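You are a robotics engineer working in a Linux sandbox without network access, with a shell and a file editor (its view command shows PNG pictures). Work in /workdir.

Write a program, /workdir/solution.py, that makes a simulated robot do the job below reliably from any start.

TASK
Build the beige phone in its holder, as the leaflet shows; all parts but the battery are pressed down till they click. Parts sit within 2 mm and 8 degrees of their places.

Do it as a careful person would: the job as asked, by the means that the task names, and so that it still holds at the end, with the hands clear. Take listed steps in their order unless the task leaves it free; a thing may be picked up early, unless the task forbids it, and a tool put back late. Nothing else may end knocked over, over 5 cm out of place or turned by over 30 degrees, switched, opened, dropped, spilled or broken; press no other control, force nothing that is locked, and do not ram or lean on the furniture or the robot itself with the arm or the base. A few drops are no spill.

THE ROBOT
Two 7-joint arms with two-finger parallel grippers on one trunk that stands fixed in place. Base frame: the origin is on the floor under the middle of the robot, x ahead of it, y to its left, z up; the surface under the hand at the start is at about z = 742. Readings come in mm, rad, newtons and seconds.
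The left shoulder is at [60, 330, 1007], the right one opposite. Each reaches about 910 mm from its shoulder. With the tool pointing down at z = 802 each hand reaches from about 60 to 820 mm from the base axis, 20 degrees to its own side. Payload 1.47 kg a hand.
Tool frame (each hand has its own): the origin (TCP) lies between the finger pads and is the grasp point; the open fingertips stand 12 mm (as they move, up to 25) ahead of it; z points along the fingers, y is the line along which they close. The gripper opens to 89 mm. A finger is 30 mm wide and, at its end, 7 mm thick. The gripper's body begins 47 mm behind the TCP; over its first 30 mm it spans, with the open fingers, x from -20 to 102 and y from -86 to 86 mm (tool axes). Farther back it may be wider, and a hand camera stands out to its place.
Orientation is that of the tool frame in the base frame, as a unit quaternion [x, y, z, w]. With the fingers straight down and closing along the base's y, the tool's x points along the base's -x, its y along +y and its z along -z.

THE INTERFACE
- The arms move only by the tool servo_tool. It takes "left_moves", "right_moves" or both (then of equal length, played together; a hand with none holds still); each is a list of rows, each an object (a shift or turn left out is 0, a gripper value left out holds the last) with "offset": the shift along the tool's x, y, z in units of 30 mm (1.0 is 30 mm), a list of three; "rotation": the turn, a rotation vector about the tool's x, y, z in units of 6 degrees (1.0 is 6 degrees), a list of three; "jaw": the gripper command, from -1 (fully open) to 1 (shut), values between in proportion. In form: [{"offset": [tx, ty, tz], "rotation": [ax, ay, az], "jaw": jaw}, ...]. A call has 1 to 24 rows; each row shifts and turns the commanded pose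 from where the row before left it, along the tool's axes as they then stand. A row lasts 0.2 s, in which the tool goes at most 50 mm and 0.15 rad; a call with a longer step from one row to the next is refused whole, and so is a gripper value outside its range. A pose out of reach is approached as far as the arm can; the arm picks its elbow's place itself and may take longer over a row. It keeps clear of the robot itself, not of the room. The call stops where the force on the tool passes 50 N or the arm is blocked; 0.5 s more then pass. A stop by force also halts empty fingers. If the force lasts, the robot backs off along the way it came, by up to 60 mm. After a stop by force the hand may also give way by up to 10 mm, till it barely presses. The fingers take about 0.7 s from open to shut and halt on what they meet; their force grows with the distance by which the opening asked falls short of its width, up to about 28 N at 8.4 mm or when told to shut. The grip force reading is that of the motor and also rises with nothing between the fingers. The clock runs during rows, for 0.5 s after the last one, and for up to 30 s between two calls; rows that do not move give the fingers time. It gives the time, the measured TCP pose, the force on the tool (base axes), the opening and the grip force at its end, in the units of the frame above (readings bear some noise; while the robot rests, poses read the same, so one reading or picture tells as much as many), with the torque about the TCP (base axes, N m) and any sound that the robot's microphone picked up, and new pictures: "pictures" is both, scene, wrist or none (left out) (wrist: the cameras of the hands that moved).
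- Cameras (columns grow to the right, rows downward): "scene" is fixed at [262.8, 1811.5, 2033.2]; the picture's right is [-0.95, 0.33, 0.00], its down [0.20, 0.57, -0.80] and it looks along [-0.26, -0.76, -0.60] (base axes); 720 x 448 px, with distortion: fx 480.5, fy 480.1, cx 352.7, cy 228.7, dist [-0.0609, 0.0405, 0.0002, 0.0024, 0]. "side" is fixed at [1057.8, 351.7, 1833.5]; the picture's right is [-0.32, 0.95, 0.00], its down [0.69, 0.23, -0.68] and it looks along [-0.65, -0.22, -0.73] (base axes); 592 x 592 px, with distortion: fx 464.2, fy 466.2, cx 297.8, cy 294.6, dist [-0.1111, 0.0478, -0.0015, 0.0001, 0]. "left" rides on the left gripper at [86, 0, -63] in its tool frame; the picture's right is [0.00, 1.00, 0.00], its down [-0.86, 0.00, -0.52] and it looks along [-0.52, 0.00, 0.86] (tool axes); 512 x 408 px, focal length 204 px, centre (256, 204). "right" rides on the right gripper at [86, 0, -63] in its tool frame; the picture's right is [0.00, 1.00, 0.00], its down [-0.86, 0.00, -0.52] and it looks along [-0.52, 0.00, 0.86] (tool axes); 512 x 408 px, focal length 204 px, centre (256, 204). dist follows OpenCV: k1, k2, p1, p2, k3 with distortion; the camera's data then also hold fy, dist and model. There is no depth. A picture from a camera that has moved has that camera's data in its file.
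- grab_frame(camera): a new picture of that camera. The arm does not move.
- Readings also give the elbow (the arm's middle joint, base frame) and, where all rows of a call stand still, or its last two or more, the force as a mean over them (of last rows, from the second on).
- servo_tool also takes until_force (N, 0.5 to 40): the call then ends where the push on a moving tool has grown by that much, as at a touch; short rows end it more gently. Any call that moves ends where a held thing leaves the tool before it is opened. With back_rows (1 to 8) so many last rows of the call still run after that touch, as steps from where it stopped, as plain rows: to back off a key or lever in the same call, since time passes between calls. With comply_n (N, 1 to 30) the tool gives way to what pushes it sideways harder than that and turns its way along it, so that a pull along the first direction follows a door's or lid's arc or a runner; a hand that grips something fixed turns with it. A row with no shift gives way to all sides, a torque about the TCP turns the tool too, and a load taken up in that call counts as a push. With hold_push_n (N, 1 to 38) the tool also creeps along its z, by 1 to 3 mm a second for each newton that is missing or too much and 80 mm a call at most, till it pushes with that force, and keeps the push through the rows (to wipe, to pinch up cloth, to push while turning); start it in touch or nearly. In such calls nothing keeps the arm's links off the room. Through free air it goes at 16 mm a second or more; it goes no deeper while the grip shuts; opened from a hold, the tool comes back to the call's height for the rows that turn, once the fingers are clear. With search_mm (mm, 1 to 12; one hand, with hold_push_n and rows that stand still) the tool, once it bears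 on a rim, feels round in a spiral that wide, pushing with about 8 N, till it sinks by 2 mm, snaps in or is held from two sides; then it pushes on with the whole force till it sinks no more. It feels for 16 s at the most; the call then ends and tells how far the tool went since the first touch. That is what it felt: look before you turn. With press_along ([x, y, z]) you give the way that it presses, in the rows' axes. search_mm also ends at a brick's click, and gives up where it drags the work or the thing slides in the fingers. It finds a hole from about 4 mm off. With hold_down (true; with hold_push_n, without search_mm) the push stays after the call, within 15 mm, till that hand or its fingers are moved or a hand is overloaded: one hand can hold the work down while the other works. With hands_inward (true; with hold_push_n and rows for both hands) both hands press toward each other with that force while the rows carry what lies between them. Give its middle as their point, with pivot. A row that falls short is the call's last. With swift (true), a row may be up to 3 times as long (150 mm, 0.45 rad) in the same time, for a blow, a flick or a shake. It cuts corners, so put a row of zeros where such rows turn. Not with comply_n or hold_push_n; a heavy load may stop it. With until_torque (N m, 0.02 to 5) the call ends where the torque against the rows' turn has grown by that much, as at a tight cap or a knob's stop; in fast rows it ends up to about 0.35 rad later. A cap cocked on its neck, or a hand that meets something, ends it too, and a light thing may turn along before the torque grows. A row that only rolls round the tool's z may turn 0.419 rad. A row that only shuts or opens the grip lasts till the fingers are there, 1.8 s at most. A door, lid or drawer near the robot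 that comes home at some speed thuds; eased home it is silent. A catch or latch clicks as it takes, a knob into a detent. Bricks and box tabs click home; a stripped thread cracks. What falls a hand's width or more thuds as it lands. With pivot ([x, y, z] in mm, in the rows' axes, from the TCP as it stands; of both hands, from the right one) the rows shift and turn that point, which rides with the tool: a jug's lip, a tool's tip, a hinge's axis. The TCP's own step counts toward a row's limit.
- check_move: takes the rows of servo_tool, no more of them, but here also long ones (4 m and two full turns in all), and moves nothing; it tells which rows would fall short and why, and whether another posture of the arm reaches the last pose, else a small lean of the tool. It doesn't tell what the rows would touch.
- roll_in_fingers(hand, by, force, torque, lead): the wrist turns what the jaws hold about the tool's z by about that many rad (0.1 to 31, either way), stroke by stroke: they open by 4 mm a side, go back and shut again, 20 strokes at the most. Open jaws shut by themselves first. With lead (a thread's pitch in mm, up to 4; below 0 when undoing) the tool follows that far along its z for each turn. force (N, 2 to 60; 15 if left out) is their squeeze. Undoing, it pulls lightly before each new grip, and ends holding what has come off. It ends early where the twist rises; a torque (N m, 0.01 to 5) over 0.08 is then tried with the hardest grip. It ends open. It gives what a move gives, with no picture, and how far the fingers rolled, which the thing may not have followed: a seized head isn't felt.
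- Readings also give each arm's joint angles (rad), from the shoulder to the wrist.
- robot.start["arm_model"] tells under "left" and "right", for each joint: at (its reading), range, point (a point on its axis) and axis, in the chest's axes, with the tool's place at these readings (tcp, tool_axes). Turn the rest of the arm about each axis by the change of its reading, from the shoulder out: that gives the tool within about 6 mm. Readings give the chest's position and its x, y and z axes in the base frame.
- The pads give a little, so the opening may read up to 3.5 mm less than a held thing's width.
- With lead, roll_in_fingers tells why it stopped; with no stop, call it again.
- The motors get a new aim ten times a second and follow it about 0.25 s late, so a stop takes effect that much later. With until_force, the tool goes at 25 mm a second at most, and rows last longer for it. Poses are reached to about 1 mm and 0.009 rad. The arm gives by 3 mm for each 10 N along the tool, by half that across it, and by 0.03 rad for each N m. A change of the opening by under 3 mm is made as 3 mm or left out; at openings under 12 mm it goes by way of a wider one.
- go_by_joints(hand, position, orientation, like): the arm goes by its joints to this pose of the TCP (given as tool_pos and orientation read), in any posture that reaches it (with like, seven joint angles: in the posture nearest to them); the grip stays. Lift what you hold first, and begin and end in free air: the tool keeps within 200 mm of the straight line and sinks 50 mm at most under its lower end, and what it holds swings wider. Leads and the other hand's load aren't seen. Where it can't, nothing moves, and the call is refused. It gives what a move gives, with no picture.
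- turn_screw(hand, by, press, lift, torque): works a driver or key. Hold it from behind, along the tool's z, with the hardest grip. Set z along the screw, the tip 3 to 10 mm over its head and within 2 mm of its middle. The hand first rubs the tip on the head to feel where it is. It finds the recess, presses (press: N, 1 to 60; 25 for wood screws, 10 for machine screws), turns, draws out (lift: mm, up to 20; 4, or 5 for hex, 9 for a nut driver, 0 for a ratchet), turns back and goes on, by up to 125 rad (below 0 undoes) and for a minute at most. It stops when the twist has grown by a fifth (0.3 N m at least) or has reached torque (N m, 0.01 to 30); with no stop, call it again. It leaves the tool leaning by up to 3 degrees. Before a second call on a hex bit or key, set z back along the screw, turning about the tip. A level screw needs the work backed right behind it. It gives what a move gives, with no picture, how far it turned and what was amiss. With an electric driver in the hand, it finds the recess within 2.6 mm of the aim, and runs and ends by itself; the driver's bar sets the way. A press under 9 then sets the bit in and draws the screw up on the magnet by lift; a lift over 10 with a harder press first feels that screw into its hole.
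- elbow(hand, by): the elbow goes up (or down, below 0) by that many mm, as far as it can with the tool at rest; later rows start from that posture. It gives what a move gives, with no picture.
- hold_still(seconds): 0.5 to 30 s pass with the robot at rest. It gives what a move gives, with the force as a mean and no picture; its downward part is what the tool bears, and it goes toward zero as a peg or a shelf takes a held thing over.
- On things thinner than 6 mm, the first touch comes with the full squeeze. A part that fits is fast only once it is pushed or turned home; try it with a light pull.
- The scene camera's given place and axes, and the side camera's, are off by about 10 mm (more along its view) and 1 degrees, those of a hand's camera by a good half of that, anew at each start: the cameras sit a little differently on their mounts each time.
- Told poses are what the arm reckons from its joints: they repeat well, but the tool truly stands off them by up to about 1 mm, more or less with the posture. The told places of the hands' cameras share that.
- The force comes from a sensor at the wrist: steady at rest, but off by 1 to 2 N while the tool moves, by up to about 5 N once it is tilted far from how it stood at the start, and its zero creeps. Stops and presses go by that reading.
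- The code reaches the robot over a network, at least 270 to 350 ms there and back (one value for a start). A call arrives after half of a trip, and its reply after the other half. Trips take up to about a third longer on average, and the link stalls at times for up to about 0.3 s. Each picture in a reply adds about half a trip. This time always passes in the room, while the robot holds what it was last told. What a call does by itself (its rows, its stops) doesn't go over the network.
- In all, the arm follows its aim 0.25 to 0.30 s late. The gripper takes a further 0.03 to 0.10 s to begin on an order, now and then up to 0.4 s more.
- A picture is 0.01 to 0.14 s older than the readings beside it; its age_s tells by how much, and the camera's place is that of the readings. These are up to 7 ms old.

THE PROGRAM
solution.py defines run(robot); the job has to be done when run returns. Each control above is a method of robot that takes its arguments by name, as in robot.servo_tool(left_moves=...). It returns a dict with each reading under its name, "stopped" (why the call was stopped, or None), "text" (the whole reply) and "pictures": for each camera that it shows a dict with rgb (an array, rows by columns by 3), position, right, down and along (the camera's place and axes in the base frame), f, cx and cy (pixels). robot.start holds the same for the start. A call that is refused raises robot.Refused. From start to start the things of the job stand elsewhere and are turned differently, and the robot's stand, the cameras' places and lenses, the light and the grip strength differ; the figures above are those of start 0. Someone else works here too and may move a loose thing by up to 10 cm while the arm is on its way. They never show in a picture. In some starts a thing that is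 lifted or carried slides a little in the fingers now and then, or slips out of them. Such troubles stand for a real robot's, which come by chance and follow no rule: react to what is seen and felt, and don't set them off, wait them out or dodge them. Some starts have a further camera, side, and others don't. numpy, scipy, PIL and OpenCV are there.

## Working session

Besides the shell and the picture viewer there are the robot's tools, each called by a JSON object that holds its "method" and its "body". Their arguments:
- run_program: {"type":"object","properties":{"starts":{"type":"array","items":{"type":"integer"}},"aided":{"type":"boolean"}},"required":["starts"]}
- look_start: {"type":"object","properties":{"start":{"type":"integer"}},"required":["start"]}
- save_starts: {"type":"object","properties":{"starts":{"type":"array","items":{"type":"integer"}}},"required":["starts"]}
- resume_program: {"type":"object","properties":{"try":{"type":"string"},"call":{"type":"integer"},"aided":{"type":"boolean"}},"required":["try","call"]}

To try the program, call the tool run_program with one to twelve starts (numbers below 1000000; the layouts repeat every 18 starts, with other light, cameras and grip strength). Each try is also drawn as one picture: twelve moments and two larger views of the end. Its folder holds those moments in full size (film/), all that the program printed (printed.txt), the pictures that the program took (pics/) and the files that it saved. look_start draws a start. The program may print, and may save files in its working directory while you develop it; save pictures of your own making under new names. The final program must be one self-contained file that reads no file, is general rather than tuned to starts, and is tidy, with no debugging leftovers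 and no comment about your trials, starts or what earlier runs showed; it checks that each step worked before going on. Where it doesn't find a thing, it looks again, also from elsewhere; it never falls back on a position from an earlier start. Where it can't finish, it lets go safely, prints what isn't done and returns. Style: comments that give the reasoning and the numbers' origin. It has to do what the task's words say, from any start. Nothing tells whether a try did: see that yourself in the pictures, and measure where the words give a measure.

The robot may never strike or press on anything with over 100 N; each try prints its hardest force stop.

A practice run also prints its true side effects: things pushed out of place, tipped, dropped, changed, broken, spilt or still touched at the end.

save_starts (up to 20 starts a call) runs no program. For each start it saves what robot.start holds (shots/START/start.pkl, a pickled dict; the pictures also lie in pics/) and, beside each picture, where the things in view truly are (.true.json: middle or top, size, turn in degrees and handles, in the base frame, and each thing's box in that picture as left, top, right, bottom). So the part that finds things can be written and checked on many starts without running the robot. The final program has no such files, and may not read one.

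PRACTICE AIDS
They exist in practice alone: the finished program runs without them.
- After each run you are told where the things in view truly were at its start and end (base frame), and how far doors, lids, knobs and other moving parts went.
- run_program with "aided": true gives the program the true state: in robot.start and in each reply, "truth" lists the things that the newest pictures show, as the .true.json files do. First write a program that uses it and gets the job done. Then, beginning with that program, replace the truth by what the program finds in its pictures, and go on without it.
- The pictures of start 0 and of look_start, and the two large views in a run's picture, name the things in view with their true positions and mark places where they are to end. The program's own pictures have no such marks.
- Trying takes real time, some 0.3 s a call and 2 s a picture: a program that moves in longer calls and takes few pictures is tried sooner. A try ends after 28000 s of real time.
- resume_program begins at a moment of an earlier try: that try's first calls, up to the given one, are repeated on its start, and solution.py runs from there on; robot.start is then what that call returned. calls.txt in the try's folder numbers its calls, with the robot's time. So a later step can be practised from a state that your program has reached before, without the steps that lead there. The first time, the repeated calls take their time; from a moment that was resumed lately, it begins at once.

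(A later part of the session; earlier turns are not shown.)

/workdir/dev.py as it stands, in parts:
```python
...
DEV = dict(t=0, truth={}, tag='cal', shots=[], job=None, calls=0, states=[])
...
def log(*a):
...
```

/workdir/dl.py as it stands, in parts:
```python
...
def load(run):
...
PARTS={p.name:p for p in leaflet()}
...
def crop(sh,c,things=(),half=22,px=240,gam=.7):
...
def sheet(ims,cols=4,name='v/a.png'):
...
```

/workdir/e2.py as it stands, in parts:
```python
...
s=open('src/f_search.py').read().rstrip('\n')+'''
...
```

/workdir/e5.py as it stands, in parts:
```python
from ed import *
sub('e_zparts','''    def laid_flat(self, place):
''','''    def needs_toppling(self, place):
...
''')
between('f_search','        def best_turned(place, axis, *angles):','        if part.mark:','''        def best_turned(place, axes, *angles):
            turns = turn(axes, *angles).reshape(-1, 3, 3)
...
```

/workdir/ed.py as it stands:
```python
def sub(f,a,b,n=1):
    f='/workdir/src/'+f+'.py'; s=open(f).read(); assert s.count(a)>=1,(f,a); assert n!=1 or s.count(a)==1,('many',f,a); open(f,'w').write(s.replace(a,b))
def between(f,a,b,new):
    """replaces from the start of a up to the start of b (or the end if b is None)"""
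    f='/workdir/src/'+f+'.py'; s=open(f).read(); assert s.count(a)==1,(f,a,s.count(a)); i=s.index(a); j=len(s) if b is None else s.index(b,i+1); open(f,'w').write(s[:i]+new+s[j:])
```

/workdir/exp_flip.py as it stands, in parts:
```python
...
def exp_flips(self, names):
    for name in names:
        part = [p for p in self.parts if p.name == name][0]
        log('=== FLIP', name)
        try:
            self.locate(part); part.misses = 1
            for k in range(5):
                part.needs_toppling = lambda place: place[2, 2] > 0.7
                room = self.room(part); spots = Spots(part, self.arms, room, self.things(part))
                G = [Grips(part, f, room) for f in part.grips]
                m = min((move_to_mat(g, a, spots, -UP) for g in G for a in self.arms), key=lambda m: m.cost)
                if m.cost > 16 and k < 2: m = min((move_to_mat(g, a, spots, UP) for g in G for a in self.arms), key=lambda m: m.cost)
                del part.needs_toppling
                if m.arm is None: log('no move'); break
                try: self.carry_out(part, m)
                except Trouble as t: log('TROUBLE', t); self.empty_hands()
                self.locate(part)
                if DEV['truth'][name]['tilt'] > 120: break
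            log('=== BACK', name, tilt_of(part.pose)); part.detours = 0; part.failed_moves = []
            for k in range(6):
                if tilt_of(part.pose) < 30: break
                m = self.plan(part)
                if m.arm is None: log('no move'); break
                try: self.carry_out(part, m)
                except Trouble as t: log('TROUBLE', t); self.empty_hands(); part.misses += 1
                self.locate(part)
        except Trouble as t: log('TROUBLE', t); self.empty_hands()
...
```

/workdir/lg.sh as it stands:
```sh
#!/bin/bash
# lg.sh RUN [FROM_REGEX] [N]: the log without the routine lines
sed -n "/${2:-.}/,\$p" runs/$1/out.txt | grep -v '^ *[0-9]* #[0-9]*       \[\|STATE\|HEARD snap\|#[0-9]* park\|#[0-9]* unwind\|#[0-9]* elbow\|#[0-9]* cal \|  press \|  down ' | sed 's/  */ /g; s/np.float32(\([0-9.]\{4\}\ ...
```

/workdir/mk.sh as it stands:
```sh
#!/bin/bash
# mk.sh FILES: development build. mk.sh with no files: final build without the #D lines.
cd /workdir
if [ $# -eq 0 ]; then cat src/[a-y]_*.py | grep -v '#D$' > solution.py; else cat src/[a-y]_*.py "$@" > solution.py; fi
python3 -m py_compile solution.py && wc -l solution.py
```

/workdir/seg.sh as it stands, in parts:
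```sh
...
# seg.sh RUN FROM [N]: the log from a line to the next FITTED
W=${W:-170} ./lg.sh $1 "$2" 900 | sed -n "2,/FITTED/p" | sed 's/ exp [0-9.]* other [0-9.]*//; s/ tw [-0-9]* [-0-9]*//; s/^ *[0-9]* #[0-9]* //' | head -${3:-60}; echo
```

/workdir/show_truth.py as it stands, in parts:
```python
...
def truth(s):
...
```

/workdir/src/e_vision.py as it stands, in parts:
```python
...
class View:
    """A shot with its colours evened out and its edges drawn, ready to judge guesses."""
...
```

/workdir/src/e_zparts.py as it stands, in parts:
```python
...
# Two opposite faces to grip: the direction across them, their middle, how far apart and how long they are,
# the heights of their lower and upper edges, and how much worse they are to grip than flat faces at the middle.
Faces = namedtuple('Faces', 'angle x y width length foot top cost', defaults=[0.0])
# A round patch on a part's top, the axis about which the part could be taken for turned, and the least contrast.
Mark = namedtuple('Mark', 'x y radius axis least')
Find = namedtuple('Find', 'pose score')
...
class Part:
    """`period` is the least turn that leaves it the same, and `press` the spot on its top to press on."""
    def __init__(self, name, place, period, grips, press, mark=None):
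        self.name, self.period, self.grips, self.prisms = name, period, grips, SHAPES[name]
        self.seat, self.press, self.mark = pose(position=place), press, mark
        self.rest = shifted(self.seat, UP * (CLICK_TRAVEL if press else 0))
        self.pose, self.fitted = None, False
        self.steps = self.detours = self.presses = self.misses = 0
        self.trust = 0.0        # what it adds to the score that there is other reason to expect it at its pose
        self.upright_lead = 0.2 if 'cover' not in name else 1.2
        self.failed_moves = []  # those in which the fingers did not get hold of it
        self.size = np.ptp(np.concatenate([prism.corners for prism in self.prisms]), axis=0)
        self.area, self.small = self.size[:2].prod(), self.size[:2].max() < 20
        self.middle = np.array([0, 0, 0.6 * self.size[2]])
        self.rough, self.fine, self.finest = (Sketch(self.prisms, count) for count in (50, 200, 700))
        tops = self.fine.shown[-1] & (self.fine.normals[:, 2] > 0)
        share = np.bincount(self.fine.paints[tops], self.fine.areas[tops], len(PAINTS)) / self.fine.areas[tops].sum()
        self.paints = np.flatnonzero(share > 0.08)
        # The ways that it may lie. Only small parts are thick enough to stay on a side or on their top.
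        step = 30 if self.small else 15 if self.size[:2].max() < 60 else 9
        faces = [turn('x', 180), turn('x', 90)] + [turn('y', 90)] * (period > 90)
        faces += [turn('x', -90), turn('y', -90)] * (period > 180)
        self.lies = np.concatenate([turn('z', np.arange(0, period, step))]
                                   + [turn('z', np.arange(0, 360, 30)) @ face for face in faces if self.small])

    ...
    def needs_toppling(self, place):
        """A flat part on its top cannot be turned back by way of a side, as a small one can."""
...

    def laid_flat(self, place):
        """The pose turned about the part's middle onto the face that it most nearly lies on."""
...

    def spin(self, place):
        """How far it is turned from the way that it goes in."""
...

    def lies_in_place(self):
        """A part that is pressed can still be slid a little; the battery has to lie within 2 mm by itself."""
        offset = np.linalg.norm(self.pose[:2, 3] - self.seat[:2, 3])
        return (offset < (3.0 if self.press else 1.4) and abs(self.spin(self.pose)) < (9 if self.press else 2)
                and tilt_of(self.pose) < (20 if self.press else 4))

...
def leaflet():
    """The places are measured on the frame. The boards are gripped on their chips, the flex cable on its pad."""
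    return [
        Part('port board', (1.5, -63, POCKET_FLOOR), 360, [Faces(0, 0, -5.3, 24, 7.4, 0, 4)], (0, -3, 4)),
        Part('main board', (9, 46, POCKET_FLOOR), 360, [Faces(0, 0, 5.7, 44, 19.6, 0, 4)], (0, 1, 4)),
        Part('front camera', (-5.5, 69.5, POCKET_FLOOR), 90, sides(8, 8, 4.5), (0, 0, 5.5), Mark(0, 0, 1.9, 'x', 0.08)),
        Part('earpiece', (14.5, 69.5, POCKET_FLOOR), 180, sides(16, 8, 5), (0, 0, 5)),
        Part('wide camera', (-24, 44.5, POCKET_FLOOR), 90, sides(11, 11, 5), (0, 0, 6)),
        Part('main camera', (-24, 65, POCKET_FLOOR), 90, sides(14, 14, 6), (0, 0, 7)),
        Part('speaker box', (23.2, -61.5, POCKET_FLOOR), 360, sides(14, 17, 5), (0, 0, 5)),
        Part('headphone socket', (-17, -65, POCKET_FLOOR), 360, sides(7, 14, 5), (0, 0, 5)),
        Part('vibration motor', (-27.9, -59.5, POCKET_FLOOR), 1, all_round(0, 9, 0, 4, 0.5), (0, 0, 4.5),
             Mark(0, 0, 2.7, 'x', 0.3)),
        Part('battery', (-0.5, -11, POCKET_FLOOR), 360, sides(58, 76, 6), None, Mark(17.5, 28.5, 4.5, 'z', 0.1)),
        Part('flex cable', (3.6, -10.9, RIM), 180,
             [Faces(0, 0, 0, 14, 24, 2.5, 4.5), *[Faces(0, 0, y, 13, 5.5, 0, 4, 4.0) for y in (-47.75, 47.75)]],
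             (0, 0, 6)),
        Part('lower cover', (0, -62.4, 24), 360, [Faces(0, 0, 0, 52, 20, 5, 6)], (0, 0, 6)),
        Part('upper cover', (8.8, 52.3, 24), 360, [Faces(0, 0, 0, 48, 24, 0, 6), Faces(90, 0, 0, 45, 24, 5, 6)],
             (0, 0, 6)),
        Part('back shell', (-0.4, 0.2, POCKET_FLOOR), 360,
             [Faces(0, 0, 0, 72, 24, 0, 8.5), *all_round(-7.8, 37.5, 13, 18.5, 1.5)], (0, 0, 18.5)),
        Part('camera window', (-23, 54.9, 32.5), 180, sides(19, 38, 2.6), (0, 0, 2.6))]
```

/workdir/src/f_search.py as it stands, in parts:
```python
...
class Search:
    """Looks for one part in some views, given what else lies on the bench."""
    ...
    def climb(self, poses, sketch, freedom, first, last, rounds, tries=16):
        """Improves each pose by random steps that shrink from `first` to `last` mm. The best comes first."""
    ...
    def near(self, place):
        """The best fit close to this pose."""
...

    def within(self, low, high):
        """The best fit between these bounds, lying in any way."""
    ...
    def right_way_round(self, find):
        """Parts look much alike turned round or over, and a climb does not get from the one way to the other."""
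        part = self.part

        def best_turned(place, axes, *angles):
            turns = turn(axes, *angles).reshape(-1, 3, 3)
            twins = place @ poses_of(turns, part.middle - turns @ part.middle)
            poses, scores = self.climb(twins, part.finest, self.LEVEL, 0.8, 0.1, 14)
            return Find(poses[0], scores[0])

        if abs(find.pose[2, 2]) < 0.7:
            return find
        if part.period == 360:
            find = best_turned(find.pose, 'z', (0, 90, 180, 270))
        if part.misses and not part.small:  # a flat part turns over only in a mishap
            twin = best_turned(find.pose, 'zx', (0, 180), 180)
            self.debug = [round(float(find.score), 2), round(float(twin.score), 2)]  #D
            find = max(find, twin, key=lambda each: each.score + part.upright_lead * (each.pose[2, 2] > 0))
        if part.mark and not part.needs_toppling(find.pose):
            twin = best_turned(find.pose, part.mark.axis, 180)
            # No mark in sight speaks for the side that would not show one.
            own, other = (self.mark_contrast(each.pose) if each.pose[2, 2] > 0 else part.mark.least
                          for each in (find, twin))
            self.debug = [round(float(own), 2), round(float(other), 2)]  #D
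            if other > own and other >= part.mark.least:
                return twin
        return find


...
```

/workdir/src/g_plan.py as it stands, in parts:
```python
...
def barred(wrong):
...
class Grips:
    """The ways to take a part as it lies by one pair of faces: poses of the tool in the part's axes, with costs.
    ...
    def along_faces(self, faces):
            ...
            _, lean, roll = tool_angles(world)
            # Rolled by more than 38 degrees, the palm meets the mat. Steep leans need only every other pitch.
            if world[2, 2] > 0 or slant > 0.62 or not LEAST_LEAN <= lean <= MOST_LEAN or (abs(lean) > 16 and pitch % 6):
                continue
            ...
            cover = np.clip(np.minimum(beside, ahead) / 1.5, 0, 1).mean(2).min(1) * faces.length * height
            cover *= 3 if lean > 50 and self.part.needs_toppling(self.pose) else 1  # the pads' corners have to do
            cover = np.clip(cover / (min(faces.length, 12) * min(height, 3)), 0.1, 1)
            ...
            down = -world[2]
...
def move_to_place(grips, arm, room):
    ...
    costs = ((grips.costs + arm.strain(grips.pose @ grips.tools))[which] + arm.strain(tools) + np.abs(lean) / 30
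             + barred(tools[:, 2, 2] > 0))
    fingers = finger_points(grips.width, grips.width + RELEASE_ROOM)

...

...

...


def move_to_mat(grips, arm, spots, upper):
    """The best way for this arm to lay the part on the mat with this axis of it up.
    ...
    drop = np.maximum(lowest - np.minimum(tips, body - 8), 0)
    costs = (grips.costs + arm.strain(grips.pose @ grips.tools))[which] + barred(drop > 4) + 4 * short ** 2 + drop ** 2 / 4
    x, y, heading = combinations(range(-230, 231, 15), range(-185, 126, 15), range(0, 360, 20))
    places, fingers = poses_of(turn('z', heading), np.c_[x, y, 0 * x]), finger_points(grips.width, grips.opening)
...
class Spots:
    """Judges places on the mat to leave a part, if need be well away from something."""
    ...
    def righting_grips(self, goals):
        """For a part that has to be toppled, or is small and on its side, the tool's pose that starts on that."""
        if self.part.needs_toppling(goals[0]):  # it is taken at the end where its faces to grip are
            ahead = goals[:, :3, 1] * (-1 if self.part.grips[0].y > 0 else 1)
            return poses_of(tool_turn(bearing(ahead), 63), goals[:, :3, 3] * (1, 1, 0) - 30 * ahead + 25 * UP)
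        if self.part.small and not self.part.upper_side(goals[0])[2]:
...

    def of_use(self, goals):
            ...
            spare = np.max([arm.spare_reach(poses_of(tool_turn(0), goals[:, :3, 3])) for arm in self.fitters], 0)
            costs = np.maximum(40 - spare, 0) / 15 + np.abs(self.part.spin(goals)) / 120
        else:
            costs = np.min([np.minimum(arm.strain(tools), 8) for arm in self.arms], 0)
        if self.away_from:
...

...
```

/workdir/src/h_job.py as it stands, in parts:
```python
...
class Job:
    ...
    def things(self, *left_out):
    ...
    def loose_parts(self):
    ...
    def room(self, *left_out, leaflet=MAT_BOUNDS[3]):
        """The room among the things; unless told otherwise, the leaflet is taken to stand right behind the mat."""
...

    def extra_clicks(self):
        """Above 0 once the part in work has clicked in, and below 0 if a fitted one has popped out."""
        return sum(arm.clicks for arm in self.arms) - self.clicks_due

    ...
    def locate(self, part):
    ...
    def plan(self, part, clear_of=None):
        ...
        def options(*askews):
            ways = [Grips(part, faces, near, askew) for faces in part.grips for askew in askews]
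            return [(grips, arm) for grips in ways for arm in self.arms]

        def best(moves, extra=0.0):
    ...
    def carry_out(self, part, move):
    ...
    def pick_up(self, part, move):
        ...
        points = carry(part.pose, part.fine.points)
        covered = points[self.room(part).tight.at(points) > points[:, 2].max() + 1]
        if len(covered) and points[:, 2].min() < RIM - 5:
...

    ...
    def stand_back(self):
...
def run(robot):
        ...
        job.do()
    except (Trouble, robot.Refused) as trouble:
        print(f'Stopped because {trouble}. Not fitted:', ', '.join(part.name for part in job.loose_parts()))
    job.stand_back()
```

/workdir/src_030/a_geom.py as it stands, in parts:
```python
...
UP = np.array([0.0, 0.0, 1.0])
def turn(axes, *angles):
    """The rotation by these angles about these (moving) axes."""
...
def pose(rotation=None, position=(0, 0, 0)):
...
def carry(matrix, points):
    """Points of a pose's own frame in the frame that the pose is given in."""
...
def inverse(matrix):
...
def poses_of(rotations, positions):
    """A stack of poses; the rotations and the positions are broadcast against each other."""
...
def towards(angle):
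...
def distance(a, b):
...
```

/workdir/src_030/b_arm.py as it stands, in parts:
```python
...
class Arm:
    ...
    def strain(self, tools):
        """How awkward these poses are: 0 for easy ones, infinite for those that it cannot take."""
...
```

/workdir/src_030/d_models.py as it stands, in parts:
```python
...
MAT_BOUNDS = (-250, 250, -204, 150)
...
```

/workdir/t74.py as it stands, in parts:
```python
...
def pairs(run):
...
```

```bash
cd /workdir; W=190 ./lg.sh 031_start5 "=== FLIP" 300 | grep -v "survey\|direct\|others" | sed 's/ exp [-0-9.]* other [-0-9.a-z]*//; s/ tw [-0-9]* [-0-9]*//; s/ #[0-9]*//; s/ tip .*goal/ goal/; s/ off \[.*\] spare/ spare/; s/ depth 4.0//; s/miss \[.*\] //'
```

```text
 179 === FLIP camera window
 211 close camera window [-110.1 -146. 7.1] 173 t0 score 5.2 err [-0.4 -0.9 -0.8] yaw -0 tt 0
 211 MOVE camera window left cost 0.57 w 38 pick [173. 0. -0.] put [120. 0. -0.] goal [-155. -170. 1.2] 0
 226 grip camera window width 37.6 / 38
 236 touch spare 4.77
 251 close camera window [-154.9 -170.1 0.3] 120 t0 score 6.6 err [-0.7 -0.2 -0.6] yaw -0 tt 0 mark [6.57, 5.24]
 251 MOVE camera window left cost 9.16 w 19 pick [-150. 66. -0.] put [-120. -36. -0.] goal [-139.2 -168.6 18.7] 102
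 264 grip camera window width 18.8 / 19
 276 touch spare 5.27
 292 close camera window [-147.4 -184.4 2.6] -30 t180 score 5.1 err [-0.3 -0.4 -1.] yaw -0 tt 180 mark [4.27, 5.1]
 306 close camera window [-147.7 -184.4 2.3] -30 t180 score 6.5 err [-0.7 -0.3 -1.3] yaw -0 tt 180 mark [6.53, 5.41]
 306 === BACK camera window 180.0
 306 MOVE camera window left cost 11.21 w 38 pick [150. -0. -0.] put [120. -0. -0.] goal [-170. -185. 2.6] 180
 317 grip camera window width 37.9 / 38
 326 touch spare 3.8
 340 close camera window [-169.8 -184.8 2.3] -60 t180 score 6.4 err [-0.8 0. -1.3] yaw -1 tt 180 mark [6.44, 5.3]
 340 MOVE camera window left cost 14.11 w 19 pick [-150. -0. -0.] put [-160. -0. -0.] goal [-140. -185. 2.6] 180
 350 grip camera window width 18.8 / 19
 360 touch spare 3.7
 376 close camera window [-140.4 -185. 2.3] -70 t180 score 6.0 err [-1.1 -0.2 -1.3] yaw -0 tt 180 mark [5.96, 4.88]
 376 MOVE camera window left cost 17.11 w 19 pick [175. -0. -0.] put [-160. -0. -0.] goal [-110. -185. 2.6] 180
 390 grip camera window width 18.8 / 19
 397 touch spare 4.1
 414 close camera window [-110. -185. 2.3] -70 t180 score 6.0 err [-0.4 -0.2 -1.3] yaw -0 tt 180 mark [6.0, 4.94]
 414 MOVE camera window left cost 15.34 w 19 pick [-160. 66. -0.] put [-120. -36. -0.] goal [-140.8 -156.4 20.5] 78
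 432 grip camera window width 18.8 / 19
 442 touch spare 3.58
 458 close camera window [-149. -168.1 0.3] 150 t0 score 5.2 err [-0.5 0.4 -0.6] yaw -0 tt 0 mark [5.16, 4.11]
 472 close camera window [-149. -168.3 -0.1] -30 t0 score 6.3 err [-0.5 0.2 -1.] yaw -1 tt 0 mark [6.3, 4.74]
 472 === FLIP port board
 484 close port board [114.5 75.8 6.8] 0 t0 score 5.2 err [-0.5 0.2 -0.4] yaw 0 tt 0
 484 MOVE port board right cost 9.11 w 24 pick [90. 66. -0.] put [80. -36. -0.] goal [144.6 -82.3 9.7] 102
 508 grip port board width 24.0 / 24
 521 touch spare 3.73
 536 close port board [145. -78.7 4.9] 3 t151 score 2.1 err [-0.5 -1.4 0.8] yaw 13 tt 180 mark [2.12, 0.6]
 536 === BACK port board 151.11
 536 MOVE port board right cost 7.09 w 24 pick [-87. 43. -1.] put [-80. -33. -0.] goal [145.4 -67.3 9.9] 75
 549 grip port board width 24.4 / 24
 555 STOP stopped in row 10 (right hand): the held thing left the tool; the commanded pose is now the measured one
 555 TROUBLE the port board slipped out of the fingers
 567 close port board [144.6 -70.7 9.5] -68 t80 score -1.6 err [-16. -41.7 7.5] yaw 140 tt 180
 595 sought Search port board [163.2 -28.9 2.1] -28 t11 score 1.9 err [-0.3 -0.2 1.8] yaw 180 tt 180 
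 613 close port board [163.2 -29.8 3.7] -27 t170 score 4.8 err [1. -1.2 -0.5] yaw -179 tt 180 mark [2.28, 4.81]
 613 MOVE port board right cost 9.64 w 24 pick [-117. -1. 2.] put [100. 9. -0.] goal [160. -50. 4.4] 180
 624 grip port board width 24.0 / 24
 631 STOP stopped in row 22 (right hand): the held thing left the tool; the commanded pose is now the measured one
 631 TROUBLE the port board slipped out of the fingers
 639 close port board [157.3 -48.2 0.1] -173 t0 score 5.5 err [-0.2 -0.8 -0.2] yaw 1 tt 0 mark [5.45, 2.43]
 639 === FLIP main board
 651 close main board [227.8 16. -0.3] 24 t0 score 6.1 err [0.3 -0.9 -0.6] yaw -0 tt 0
 651 MOVE main board right cost 3.79 w 44 pick [114. -0. -0.] put [-100. 0. -0.] goal [175. 40. 0.] 0
 666 grip main board width 43.9 / 44
 677 touch spare 11.8
 691 close main board [174.3 39.7 -0.] 171 t0 score 5.9 err [-0.1 -0.6 -0.3] yaw 0 tt 0 mark [5.88, 2.75]
 691 MOVE main board right cost 7.1 w 44 pick [81. 66. -0.] put [-100. -36. -0.] goal [160.4 42.4 15.3] 102
 705 grip main board width 43.9 / 44
 724 touch spare 5.25
 739 close main board [158.5 30. 4.4] -10 t174 score 3.9 err [0.3 0. 0.1] yaw -0 tt 180 mark [1.52, 3.93]
 750 close main board [158.6 29. 4.3] 170 t180 score 4.0 err [0.4 -0.7 -0.1] yaw 180 tt 180 mark [3.97, 1.28]
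 750 === BACK main board 180.0
 750 MOVE main board right cost 9.15 w 44 pick [-100. -0. -0.] put [180. -0. -0.] goal [160. -5. 4.] 180
 761 grip main board width 43.9 / 44
 771 touch spare 4.66
 785 close main board [159.4 -3.8 3.7] 89 t180 score 4.4 err [-0.2 -0.9 -0.7] yaw -180 tt 180 mark [4.37, 1.6]
 785 MOVE main board left cost 10.65 w 44 pick [179. 66. -0.] put [20. -39. -0.] goal [147.2 -4.2 16.5] 75
 807 grip main board width 43.9 / 44
 824 touch spare 2.5
 844 close main board [159. -0.1 -0.3] 110 t0 score 4.7 err [-1.4 -0.8 -0.5] yaw -0 tt 0 mark [4.75, 2.02]
 858 close main board [159.8 0.4 -0.3] 110 t0 score 6.3 err [-0.6 -0.3 -0.5] yaw -0 tt 0 mark [6.34, 2.73]
 858 === FLIP flex cable
 871 close flex cable [-88.7 -42.1 1.9] 8 t10 score 5.1 err [-0.3 0.5 -0.4] yaw -0 tt 8
 871 MOVE flex cable left cost 7.41 w 13 pick [96. 13. 11.] put [180. 12. -0.] goal [40. -125. 0.] 0
 882 grip flex cable width 13.9 / 13
 892 touch spare 4.15
 904 close flex cable [41. -124. -0.3] 90 t0 score 4.7 err [-0.7 -0.2 -0.5] yaw 0 tt 0 mark [4.68, 4.49]
 904 MOVE flex cable left cost 3.71 w 14 pick [-180. 66. -0.] put [20. -48. -0.] goal [21.9 -126.1 47.8] 114
 915 grip flex cable width 13.9 / 14
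 933 touch spare 3.89
 951 close flex cable [56.6 -113.3 5.7] 111 t180 score 3.6 err [-0.6 -0.8 -0.5] yaw -0 tt 180 mark [3.17, 3.6]
 962 close flex cable [56.4 -113.1 5.7] 110 t180 score 5.2 err [-0.8 -0.6 -0.5] yaw -1 tt 180 mark [5.19, 4.61]
 962 === BACK flex cable 180.0
 962 MOVE flex cable left cost 5.24 w 14 pick [-160. 66. -0.] put [20. -51. -0.] goal [28. -123.9 45.9] 63
 975 grip flex cable width 13.9 / 14
 993 touch spare 2.8
 1007 close flex cable [51.3 -115.5 -0.3] 110 t0 score 3.5 err [-0.2 -0.2 -0.5] yaw -1 tt 0 mark [3.53, 2.91]
 1018 close flex cable [51.2 -115.4 0.1] 110 t0 score 4.7 err [-0.4 -0.1 -0.2] yaw -0 tt 0 mark [4.66, 4.32]
 1018 === FLIP upper cover
 1028 close upper cover [-251.3 -176.9 -0.3] 108 t0 score 4.8 err [0.4 0.2 -0.5] yaw 0 tt 0
 1028 MOVE upper cover left cost 1.07 w 48 pick [-162. 0. -0.] put [40. 0. -0.] goal [70. -170. 0.] 0
 1043 grip upper cover width 48.0 / 48
 1056 touch spare 3.7
 1073 close upper cover [70.5 -169.4 -0.3] -50 t0 score 6.7 err [-0.9 -0.4 -0.5] yaw -0 tt 0 mark [6.66, 7.23]
 1073 MOVE upper cover left cost 7.6 w 48 pick [-140. 66. -0.] put [-140. -39. -0.] goal [102.7 -152.7 23.3] 105
 1085 grip upper cover width 48.0 / 48
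 1096 touch spare 3.8
 1114 close upper cover [85.1 -167.1 5.7] -50 t180 score 6.2 err [-1.2 -0.3 -0.6] yaw -0 tt 180 mark [4.73, 6.25]
 1128 close upper cover [85.2 -167.2 5.7] -50 t180 score 7.6 err [-1. -0.3 -0.6] yaw -0 tt 180 mark [7.58, 5.41]
 1128 === BACK upper cover 180.0
 1128 MOVE upper cover left cost 7.67 w 48 pick [40. 66. -0.] put [60. -39. -0.] goal [146.8 -167. 20.4] 75
 1145 grip upper cover width 48.0 / 48
 1156 touch spare 4.98
 1170 close upper cover [151.9 -157.9 -0.3] -30 t0 score 6.0 err [-0.8 -1. -0.5] yaw -1 tt 0 mark [6.01, 6.96]
 1184 close upper cover [151.9 -157.6 -0.3] -30 t0 score 6.7 err [-0.8 -0.7 -0.5] yaw -0 tt 0 mark [6.66, 7.39]
 1184 === FLIP battery
 1198 close battery [-102. 89.6 6.7] 0 t0 score 6.7 err [-0.7 -0. -0.5] yaw 0 tt 0 mark [0.4, 0.02]
 1198 MOVE battery left cost 3.03 w 58 pick [90. 24. -0.] put [40. 24. -0.] goal [-110. -95. 0.5] 0
 1210 grip battery width 58.0 / 58
 1221 touch spare 9.09
 1235 close battery [-109.9 -94.8 4.2] -50 t5 score 5.8 err [-0.9 -0.2 -0.1] yaw -0 tt 6 mark [0.38, 0.01]
 1235 MOVE battery left cost 9.12 w 58 pick [32. 64. 9.] put [60. -45. -0.] goal [188.2 -128. 38.5] 105
 1249 grip battery width 58.0 / 58
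 1263 touch spare 4.07
 1279 close battery [205. -106.7 6.4] -27 t9 score 4.7 err [-0.3 -0. -0.8] yaw 0 tt 171 mark [0.0, 0.02]
 1289 close battery [204.5 -106.5 5.7] 154 t6 score 5.8 err [-0.9 0.3 -1.5] yaw -179 tt 171 mark [0.07, 0.05]
 1289 === BACK battery 5.59
 1289 === FLIP lower cover
 1301 close lower cover [-175.1 -122. -2.3] 144 t11 score 7.5 err [-0.8 0.1 -0.6] yaw 0 tt 10
 1301 MOVE lower cover left cost 13.87 w 52 pick [54. -25. -0.] put [40. 66. -0.] goal [-137.3 -92.7 15.] 102
 1316 grip lower cover width 52.0 / 52
 1326 touch spare 3.76
 1344 close lower cover [-149.8 -103. -2.6] -50 t12 score 4.8 err [-0.7 -0.5 -2.9] yaw 180 tt 180 mark [4.76, 4.96]
 1347 SHORT left [-2.7 -1.4 0.6] 0.27 [31.8 47.4 -23.8 82.3 21.5 55. 67.5]
 1356 close lower cover [-150. -102.6 -2.5] -51 t12 score 6.1 err [-1. -0.2 -2.8] yaw 179 tt 180 mark [6.06, 6.78]
 1356 === BACK lower cover 12.24
 1362 END cpu 95.41
```

```bash
cd /workdir; export OMP_NUM_THREADS=1 OPENBLAS_NUM_THREADS=1; ./mk.sh dev.py; cat > t76.py <<'E'
from t74 import *
def both2(a,b):
    p=PARTS[a.tag]; th=[(PARTS[n].prisms,P) for n,P in a.poses.items() if P is not None and n!=a.tag]
    se=Search(p,[View(a),View(b)],th); mid=carry(a.poses[a.tag],p.middle)[:2]
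    f=max(se.near(a.poses[a.tag]),se.within(mid-25,mid+25),key=lambda f:f.score)
    if f.score<1.5 or abs(f.pose[2,2])<.7: return None
    def bt(place,turns):
        tw=place@poses_of(turns,p.middle-turns@p.middle); P,s=se.climb(tw,p.finest,se.LEVEL,.8,.1,14); return Find(P[0],s[0])
    z=turn('z',[0,180]); f=bt(f.pose,z); tw=se.near(bt(p.laid_flat(f.pose),z@turn('x',180)).pose)
    return (f,tw) if f.pose[2,2]>0 else (tw,f)
for run in sys.argv[1:]:
    out=[]
    for a,b in pairs(run):
        if distance(a.poses[a.tag],PARTS[a.tag].seat)<10 or a.tag=='back shell': continue
        r=both2(a,b); t=b.truth.get(a.tag,{}).get('tilt',0)
        if r: out.append(f"{a.tag[:5]}{'*' if t>90 else ''} {r[1].score-r[0].score:+.1f}")
    print(run,*out,sep='|',flush=True)
E
time python3 t76.py 031_start5 031_start0 030_start112 030_start117 030_start118 030_start119 030_start121 027_start109 027_start110 027_start111 027_start113 027_start114 027_start115 027_start116
```

```text
2204 solution.py
031_start5|camer -1.6|camer -1.3|camer* +0.8|camer* +1.2|camer* +1.1|camer* +1.1|camer* +1.1|camer -1.0|camer -1.5|port  -2.8|port * +2.0|port * +2.7|port  -2.5|main  -3.6|main  -3.1|main * +2.7|main * +2.8|main  -2.7|main  -3.6|flex  -0.5|flex  -0.2|flex * +0.4|flex * +0.6|flex  -0.0|flex  -0.3|upper +0.7|upper +0.7|upper* +1.5|upper* +2.2|upper +0.9|upper +0.7|batte -0.6|batte -0.3|batte* +0.0|batte* +0.0|lower +0.4|lower* +1.3
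031_start0|lower +0.1|lower -0.3|batte -0.6|camer -1.0|camer -0.9
030_start112|port  -2.7|main  -3.4|batte -0.7|flex  -0.3|lower +0.0|upper +0.0|camer -1.6
030_start117|port  -2.7|main  -3.1|batte -0.5|flex  +0.4|lower +0.0|upper +0.7|camer -1.2
030_start118|port  -2.7|main  -3.4|batte -0.4|flex  -0.1|lower +0.3|upper +0.7|camer -1.0|camer -1.3
030_start119|port  -3.1|main  -3.3|batte -0.4|flex  -0.1|flex  -0.2|lower +0.4|upper +0.6|camer -1.3
030_start121|port  -2.8|main  -3.8|batte -0.4|flex  +0.3|lower -0.3|upper +0.9|camer -1.3
027_start109|port  -2.6|main  -3.2|main  -3.2|batte -0.7|flex  -1.6|flex  -0.4|lower +0.4|upper +0.5|camer -1.3
027_start110|port  -2.6|main  -2.8|batte -0.5|flex  -0.3|lower +0.0|lower +0.3|upper +0.7|camer -1.0
027_start111|port  -2.4|main  -3.6|batte -0.5|flex  -0.3|flex  -0.2|flex  -0.2|lower +0.2|upper +0.6|camer -1.2|camer -1.4
027_start113|port  -2.3|main  -3.4|batte -0.7|flex  -0.5|lower +0.1|upper +0.7|camer -1.0
027_start114|port  -2.5|main  -3.3|batte -0.4|flex  +0.3|lower -0.0|upper +0.2|camer -1.1|camer -1.3|camer -1.2
027_start115|port  -1.7|main  -2.8|batte -0.4|flex  -0.0|lower +0.1|lower +0.1|upper +0.5|camer -0.7|camer -1.1
027_start116|port  -2.6|main  -3.5|batte -0.5|flex  -0.2|lower +0.2|upper +0.8|camer -1.0
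real	2m52.165s
user	2m46.654s
sys	0m2.425s
```

```bash
cd /workdir; export OMP_NUM_THREADS=1 OPENBLAS_NUM_THREADS=1; cat > t77.py <<'E'
from dl import *
S=load('031_start5'); ims=[]
for n,ts in (('flex cable',(904,962)),('upper cover',(1073,1128)),('lower cover',(1301,1356)),('battery',(1198,1289)),('port board',(484,613)),('main board',(691,785))):
    for t in ts:
        c=[s for s in S if s.tag==n and s.t<=t+.6][-2:]
        for s in c:
            T=inverse(s.arm.origin)@pose(None,s.truth[n]['centre']); ims.append(crop(s,T[:3,3],half=PARTS[n].size.max()*.6,px=200,gam=.8))
sheet(ims,8)
E
python3 t77.py
```

```text
(no output)
```

View /workdir/v/a.png

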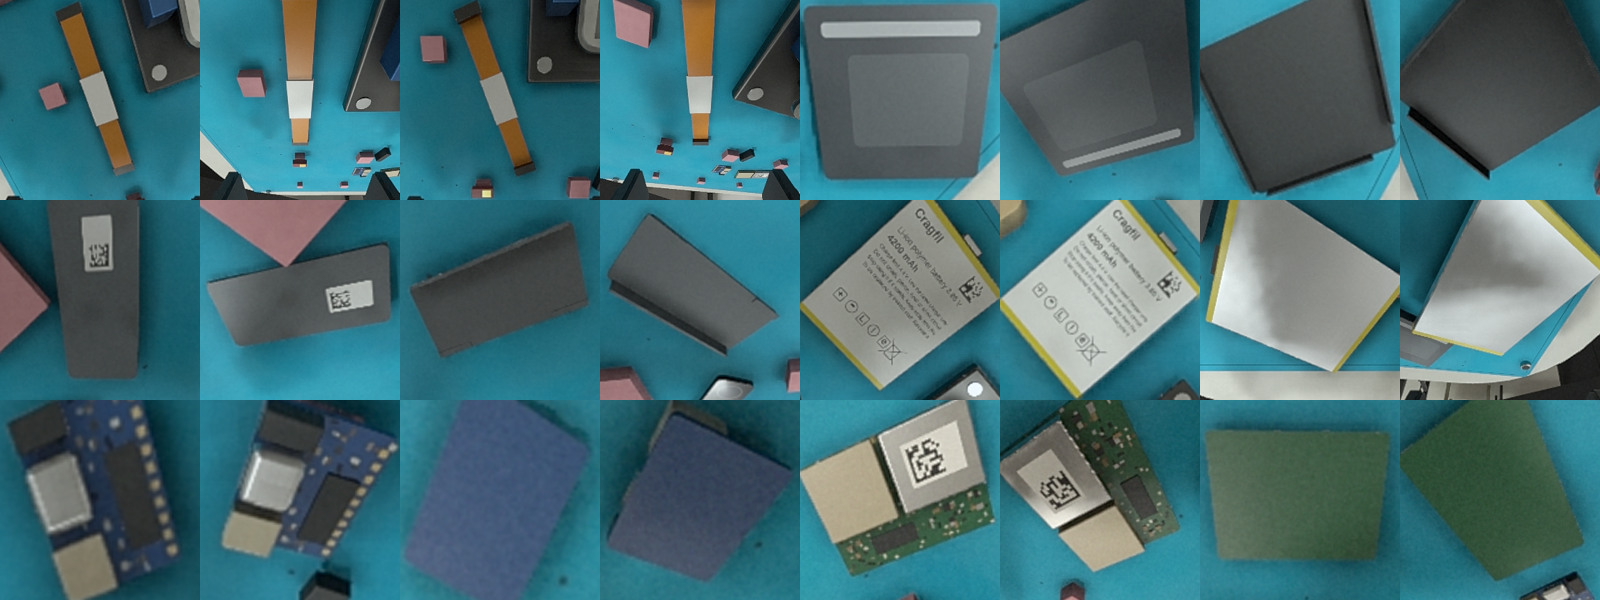

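```bash
cd /workdir; export OMP_NUM_THREADS=1 OPENBLAS_NUM_THREADS=1; cat > e6.py <<'E'
from ed import *
sub('e_zparts','''# the heights of their lower and upper edges, and how much worse they are to grip than flat faces at the middle.
Faces = namedtuple('Faces', 'angle x y width length foot top cost', defaults=[0.0])
''','''# the heights of their lower and upper edges, how much worse they are to grip than flat faces at the middle,
# and whether the fingers get at them only while the part lies on its top.
Faces = namedtuple('Faces', 'angle x y width length foot top cost underneath', defaults=[0.0, False])
''')
sub('e_zparts','''        self.upright_lead = 0.2 if 'cover' not in name else 1.2
''','')
sub('e_zparts','''        self.paints = np.flatnonzero(share > 0.08)
''','''        self.paints = np.flatnonzero(share > 0.08)
        self.hollow = self.fine.areas[self.fine.points[:, 2] < 0.1].sum() < self.area / 2
''')
sub('e_zparts','''        Part('lower cover', (0, -62.4, 24), 360, [Faces(0, 0, 0, 52, 20, 5, 6)], (0, 0, 6)),
''','''        Part('lower cover', (0, -62.4, 24), 360,
             [Faces(0, 0, 0, 52, 20, 5, 6), Faces(90, 0, -11.5, 1, 24, 0, 5, underneath=True)], (0, 0, 6)),
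''')
sub('e_zparts','''    def lies_in_place(self):
''','''    def reversal_costs(self, goals):
        """A part that looks the same from both ends is best kept the way round that it was laid out."""
        return 3.0 * (self.period == 180) * (goals[:, 0, 0] * self.pose[0, 0] < 0)

    def lies_in_place(self):
''')
sub('g_plan','''             + barred(tools[:, 2, 2] > 0))
''','''             + barred(tools[:, 2, 2] > 0) + part.reversal_costs(goals)[goal])
''')
sub('g_plan','''            costs = np.maximum(40 - spare, 0) / 15 + np.abs(self.part.spin(goals)) / 120
''','''            costs = np.maximum(40 - spare, 0) / 15 + np.abs(self.part.spin(goals)) / 120
            costs += self.part.reversal_costs(goals)
''')
sub('g_plan','cover *= 3 if','cover *= 6 if')
sub('g_plan','''        if self.part.needs_toppling(goals[0]):  # it is taken at the end where its faces to grip are
            ahead = goals[:, :3, 1] * (-1 if self.part.grips[0].y > 0 else 1)
''','''        if self.part.needs_toppling(goals[0]):  # it is taken from the end where its faces to grip are
            faces = max(self.part.grips, key=lambda each: each.underneath)
            ahead = goals[:, :3, :3] @ towards(faces.angle + (90 if faces.y <= 0 else -90))
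''')
sub('g_plan','''    costs = (grips.costs + arm.strain(grips.pose @ grips.tools))[which] + barred(drop > 4) + 4 * short ** 2 + drop ** 2 / 4
''','''    costs = ((grips.costs + arm.strain(grips.pose @ grips.tools))[which] + barred(drop > 4)
             + 4 * short ** 2 + drop ** 2 / 4)
''')
between('f_search','        if part.misses and not part.small:','        if part.mark and','''        if part.misses and not part.small:  # a flat part turns over only in a mishap
            twin = self.near(best_turned(part.laid_flat(find.pose), 'zx', (0, 180), 180).pose)
            self.debug = [round(float(find.score), 2), round(float(twin.score), 2)]  #D
            lead = 1.1 if part.hollow else 0.3  # the shade under a hollow part makes it score as if on its top
            find = max(find, twin, key=lambda each: each.score + lead * (each.pose[2, 2] > 0))
''')
sub('h_job','''    def extra_clicks(self):
''','''    def room_at(self, part):
        """The room round a part where it lies; the leaflet cannot stand there."""
        return self.room(part, leaflet=max(MAT_BOUNDS[3], carry(part.pose, part.rough.hull)[:, 1].max() + 12))

    def extra_clicks(self):
''')
sub('h_job','''        room = self.room(part)
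        # The leaflet cannot stand where the part lies.
        near = self.room(part, leaflet=max(MAT_BOUNDS[3], carry(part.pose, part.rough.hull)[:, 1].max() + 12))
''','''        room, near = self.room(part), self.room_at(part)
''')
sub('h_job','''            ways = [Grips(part, faces, near, askew) for faces in part.grips for askew in askews]
''','''            ways = [Grips(part, faces, near, askew) for faces in part.grips for askew in askews
                    if upper[2] < 0 or not faces.underneath]
''')
sub('h_job','covered = points[self.room(part).tight','covered = points[self.room_at(part).tight')
sub('h_job','''    except (Trouble, robot.Refused) as trouble:
        print(f'Stopped because {trouble}. Not fitted:', ', '.join(part.name for part in job.loose_parts()))
    job.stand_back()
''','''    except (Trouble, robot.Refused) as trouble:
        print(f'Stopped because {trouble}. Not fitted:', ', '.join(part.name for part in job.loose_parts()))
    finally:
        job.stand_back()
''')
E
python3 e6.py; ./mk.sh dev.py; python3 -c "
from fake import *
print([(p.name,bool(p.hollow)) for p in leaflet()])"; python3 t75.py 5 6 2>&1 | sed 's/  */ /g; s/ tw.*goal//' | grep -v 'direct\|others\| s$'; python3 fake.py 2 5 6
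```

```text
2218 solution.py
[('port board', False), ('main board', False), ('front camera', False), ('earpiece', False), ('wide camera', False), ('main camera', False), ('speaker box', False), ('headphone socket', False), ('vibration motor', False), ('battery', False), ('flex cable', True), ('lower cover', True), ('upper cover', True), ('back shell', False), ('camera window', False)]
5 port board [ 91.8 -12.3 4. ] -142
 0 #0 MOVE port board left cost 9.7 w 24 pick [103. 0. -0.] put [180. -0. -0.] [70. -5. 4.] 180
 0 #0 MOVE port board left cost 9.68 w 24 pick [180. 66. -0.] put [-20. -36. -0.] [147.2 -5.8 9.9] 78
5 main board [ 150.6 -153. 4.1] 86
 0 #0 MOVE main board left cost 6.7 w 44 pick [176. 66. -0.] put [ 80. -39. -0.] [ 145.4 -167.7 16.1] 75
5 battery [ 131.9 -167.1 6. ] 150
 0 #0 MOVE battery right cost 7.85 w 58 pick [-120. 66. -0.] put [180. -45. -0.] [ 216.6 -170. 35.5] 69
5 flex cable [ 185. -149. 6.] -143
 0 #0 MOVE flex cable right cost 7.5 w 14 pick [-53. 60. -0.] put [-80. -51. -0.] [ 175.6 -113.3 47.2] 69
5 lower cover [ 166.1 -133.1 6.1] -84
 0 #0 MOVE lower cover right cost 6.16 w 1 pick [96. 66. 0.] put [ 60. -39. -0.] [ 146.8 -151.9 23.6] 75
5 upper cover [ 165.5 -151.1 6. ] -124
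 0 #0 MOVE upper cover left cost 9.1 w 48 pick [171. 0. -0.] put [100. -0. -0.] [ 160. -125. 6.] 180
 0 #0 MOVE upper cover right cost 9.22 w 48 pick [100. 66. -0.] put [-100. -36. -0.] [ 159.4 -113.5 21.5] 78
5 camera window [191.9 112.5 2.7] 153
 0 #0 MOVE camera window right cost 9.05 w 19 pick [63. 66. -0.] put [ 80. -36. -0.] [160.3 -78.4 18.6] 78
6 port board [130.4 -15.7 4. ] -155
 0 #0 MOVE port board left cost 9.09 w 24 pick [90. 0. -0.] put [100. -0. -0.] [145. -35. 4.] 180
 0 #0 MOVE port board right cost 9.13 w 24 pick [100. 66. -0.] put [-100. -36. -0.] [144.6 -97.3 9.9] 78
6 main board [153.4 58.9 4.1] 59
 0 #0 MOVE main board left cost 9.12 w 44 pick [-6. 0. -0.] put [-20. -0. -0.] [160. 40. 4.] 180
 0 #0 MOVE main board left cost 10.78 w 44 pick [160. 66. -0.] put [ 20. -36. -0.] [147.3 25.8 16.9] 78
6 battery [ 142.6 -169.9 6. ] 118
 0 #0 MOVE battery left cost 5.6 w 58 pick [28. 66. -0.] put [ 0. -45. -0.] [ 133.4 -170. 35.5] 69
6 flex cable [155.6 -63.6 6. ] -174
 0 #0 MOVE flex cable right cost 3.44 w 14 pick [96. 66. -0.] put [100. -51. -0.] [159.4 -91.8 45.9] 63
6 lower cover [-188.7 -71.5 6.1] -144
 0 #0 MOVE lower cover left cost 6.35 w 1 pick [36. 66. 0.] put [ -0. -39. -0.] [-211.5 -80. 23.6] 75
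6 upper cover [ 82.4 -11.8 6. ] 100
 0 #0 MOVE upper cover left cost 7.27 w 48 pick [-170. 66. -0.] put [100. -39. -0.] [159.4 -76.5 20.4] 75
6 camera window [72.3 52.6 2.7] -106
 0 #0 MOVE camera window left cost 8.57 w 19 pick [164. 66. -0.] put [ 80. -36. -0.] [145.3 -78.4 18.6] 78
---
  2
  lower cover [-233.   83.   -2.] y-167 t12: M18 P1 [1s]
---
  5
  main board [228.  16.  -0.] y25 t0: P5 [0s]
  front camera [141.  90.   5.] y-97 t180: M9 M2 P1 [1s]
  earpiece [108. -47.   4.] y164 t90: M3 P2 [1s]
  flex cable [-89. -42.   2.] y8 t8: P8 [0s]
---
  6
  main camera [-16. 173.   5.] y-90 t180: M5 M2 P1 [1s]
  speaker box [  21. -140.    4.] y6 t23: M4 P0 [1s]
```

```bash
cd /workdir; rm -f v/count.txt; cat > exp_inj.py <<'E'


def flip_it(self, part):
    log('=== FLIP', part.name)
    self.locate(part); part.misses = 1
    for k in range(4):
        part.needs_toppling = lambda place: place[2, 2] > 0.7
        grips, part.grips = part.grips, [f for f in part.grips if not f.underneath]
        room = self.room(part); spots = Spots(part, self.arms, room, self.things(part))
        G = [Grips(part, f, room) for f in part.grips]
        m = min((move_to_mat(g, a, spots, -UP) for g in G for a in self.arms), key=lambda m: m.cost); last = True
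        if m.cost > 20 and k < 2: m = min((move_to_mat(g, a, spots, UP) for g in G for a in self.arms), key=lambda m: m.cost); last = False
        del part.needs_toppling; part.grips = grips
        if m.arm is None: log('no move'); break
        self.carry_out(part, m)
        if last: break
        self.locate(part)
    part.detours = 0
    log('=== GO ON')
_work_on = Job.work_on
def work_on(self, part):
    if 'index' not in DEV:
        with open('/workdir/v/count.txt', 'a') as f: f.write('x')
        DEV['index'] = len(open('/workdir/v/count.txt').read())
        DEV['inject'] = {3: ['lower cover'], 5: ['lower cover', 'camera window'], 7: ['port board']}.get(DEV['index'], [])
    if part.name in DEV['inject']:
        DEV['inject'].remove(part.name); flip_it(self, part)
    _work_on(self, part)
Job.work_on = work_on
E
./mk.sh dev.py exp_inj.py
```

```text
2247 solution.py
```

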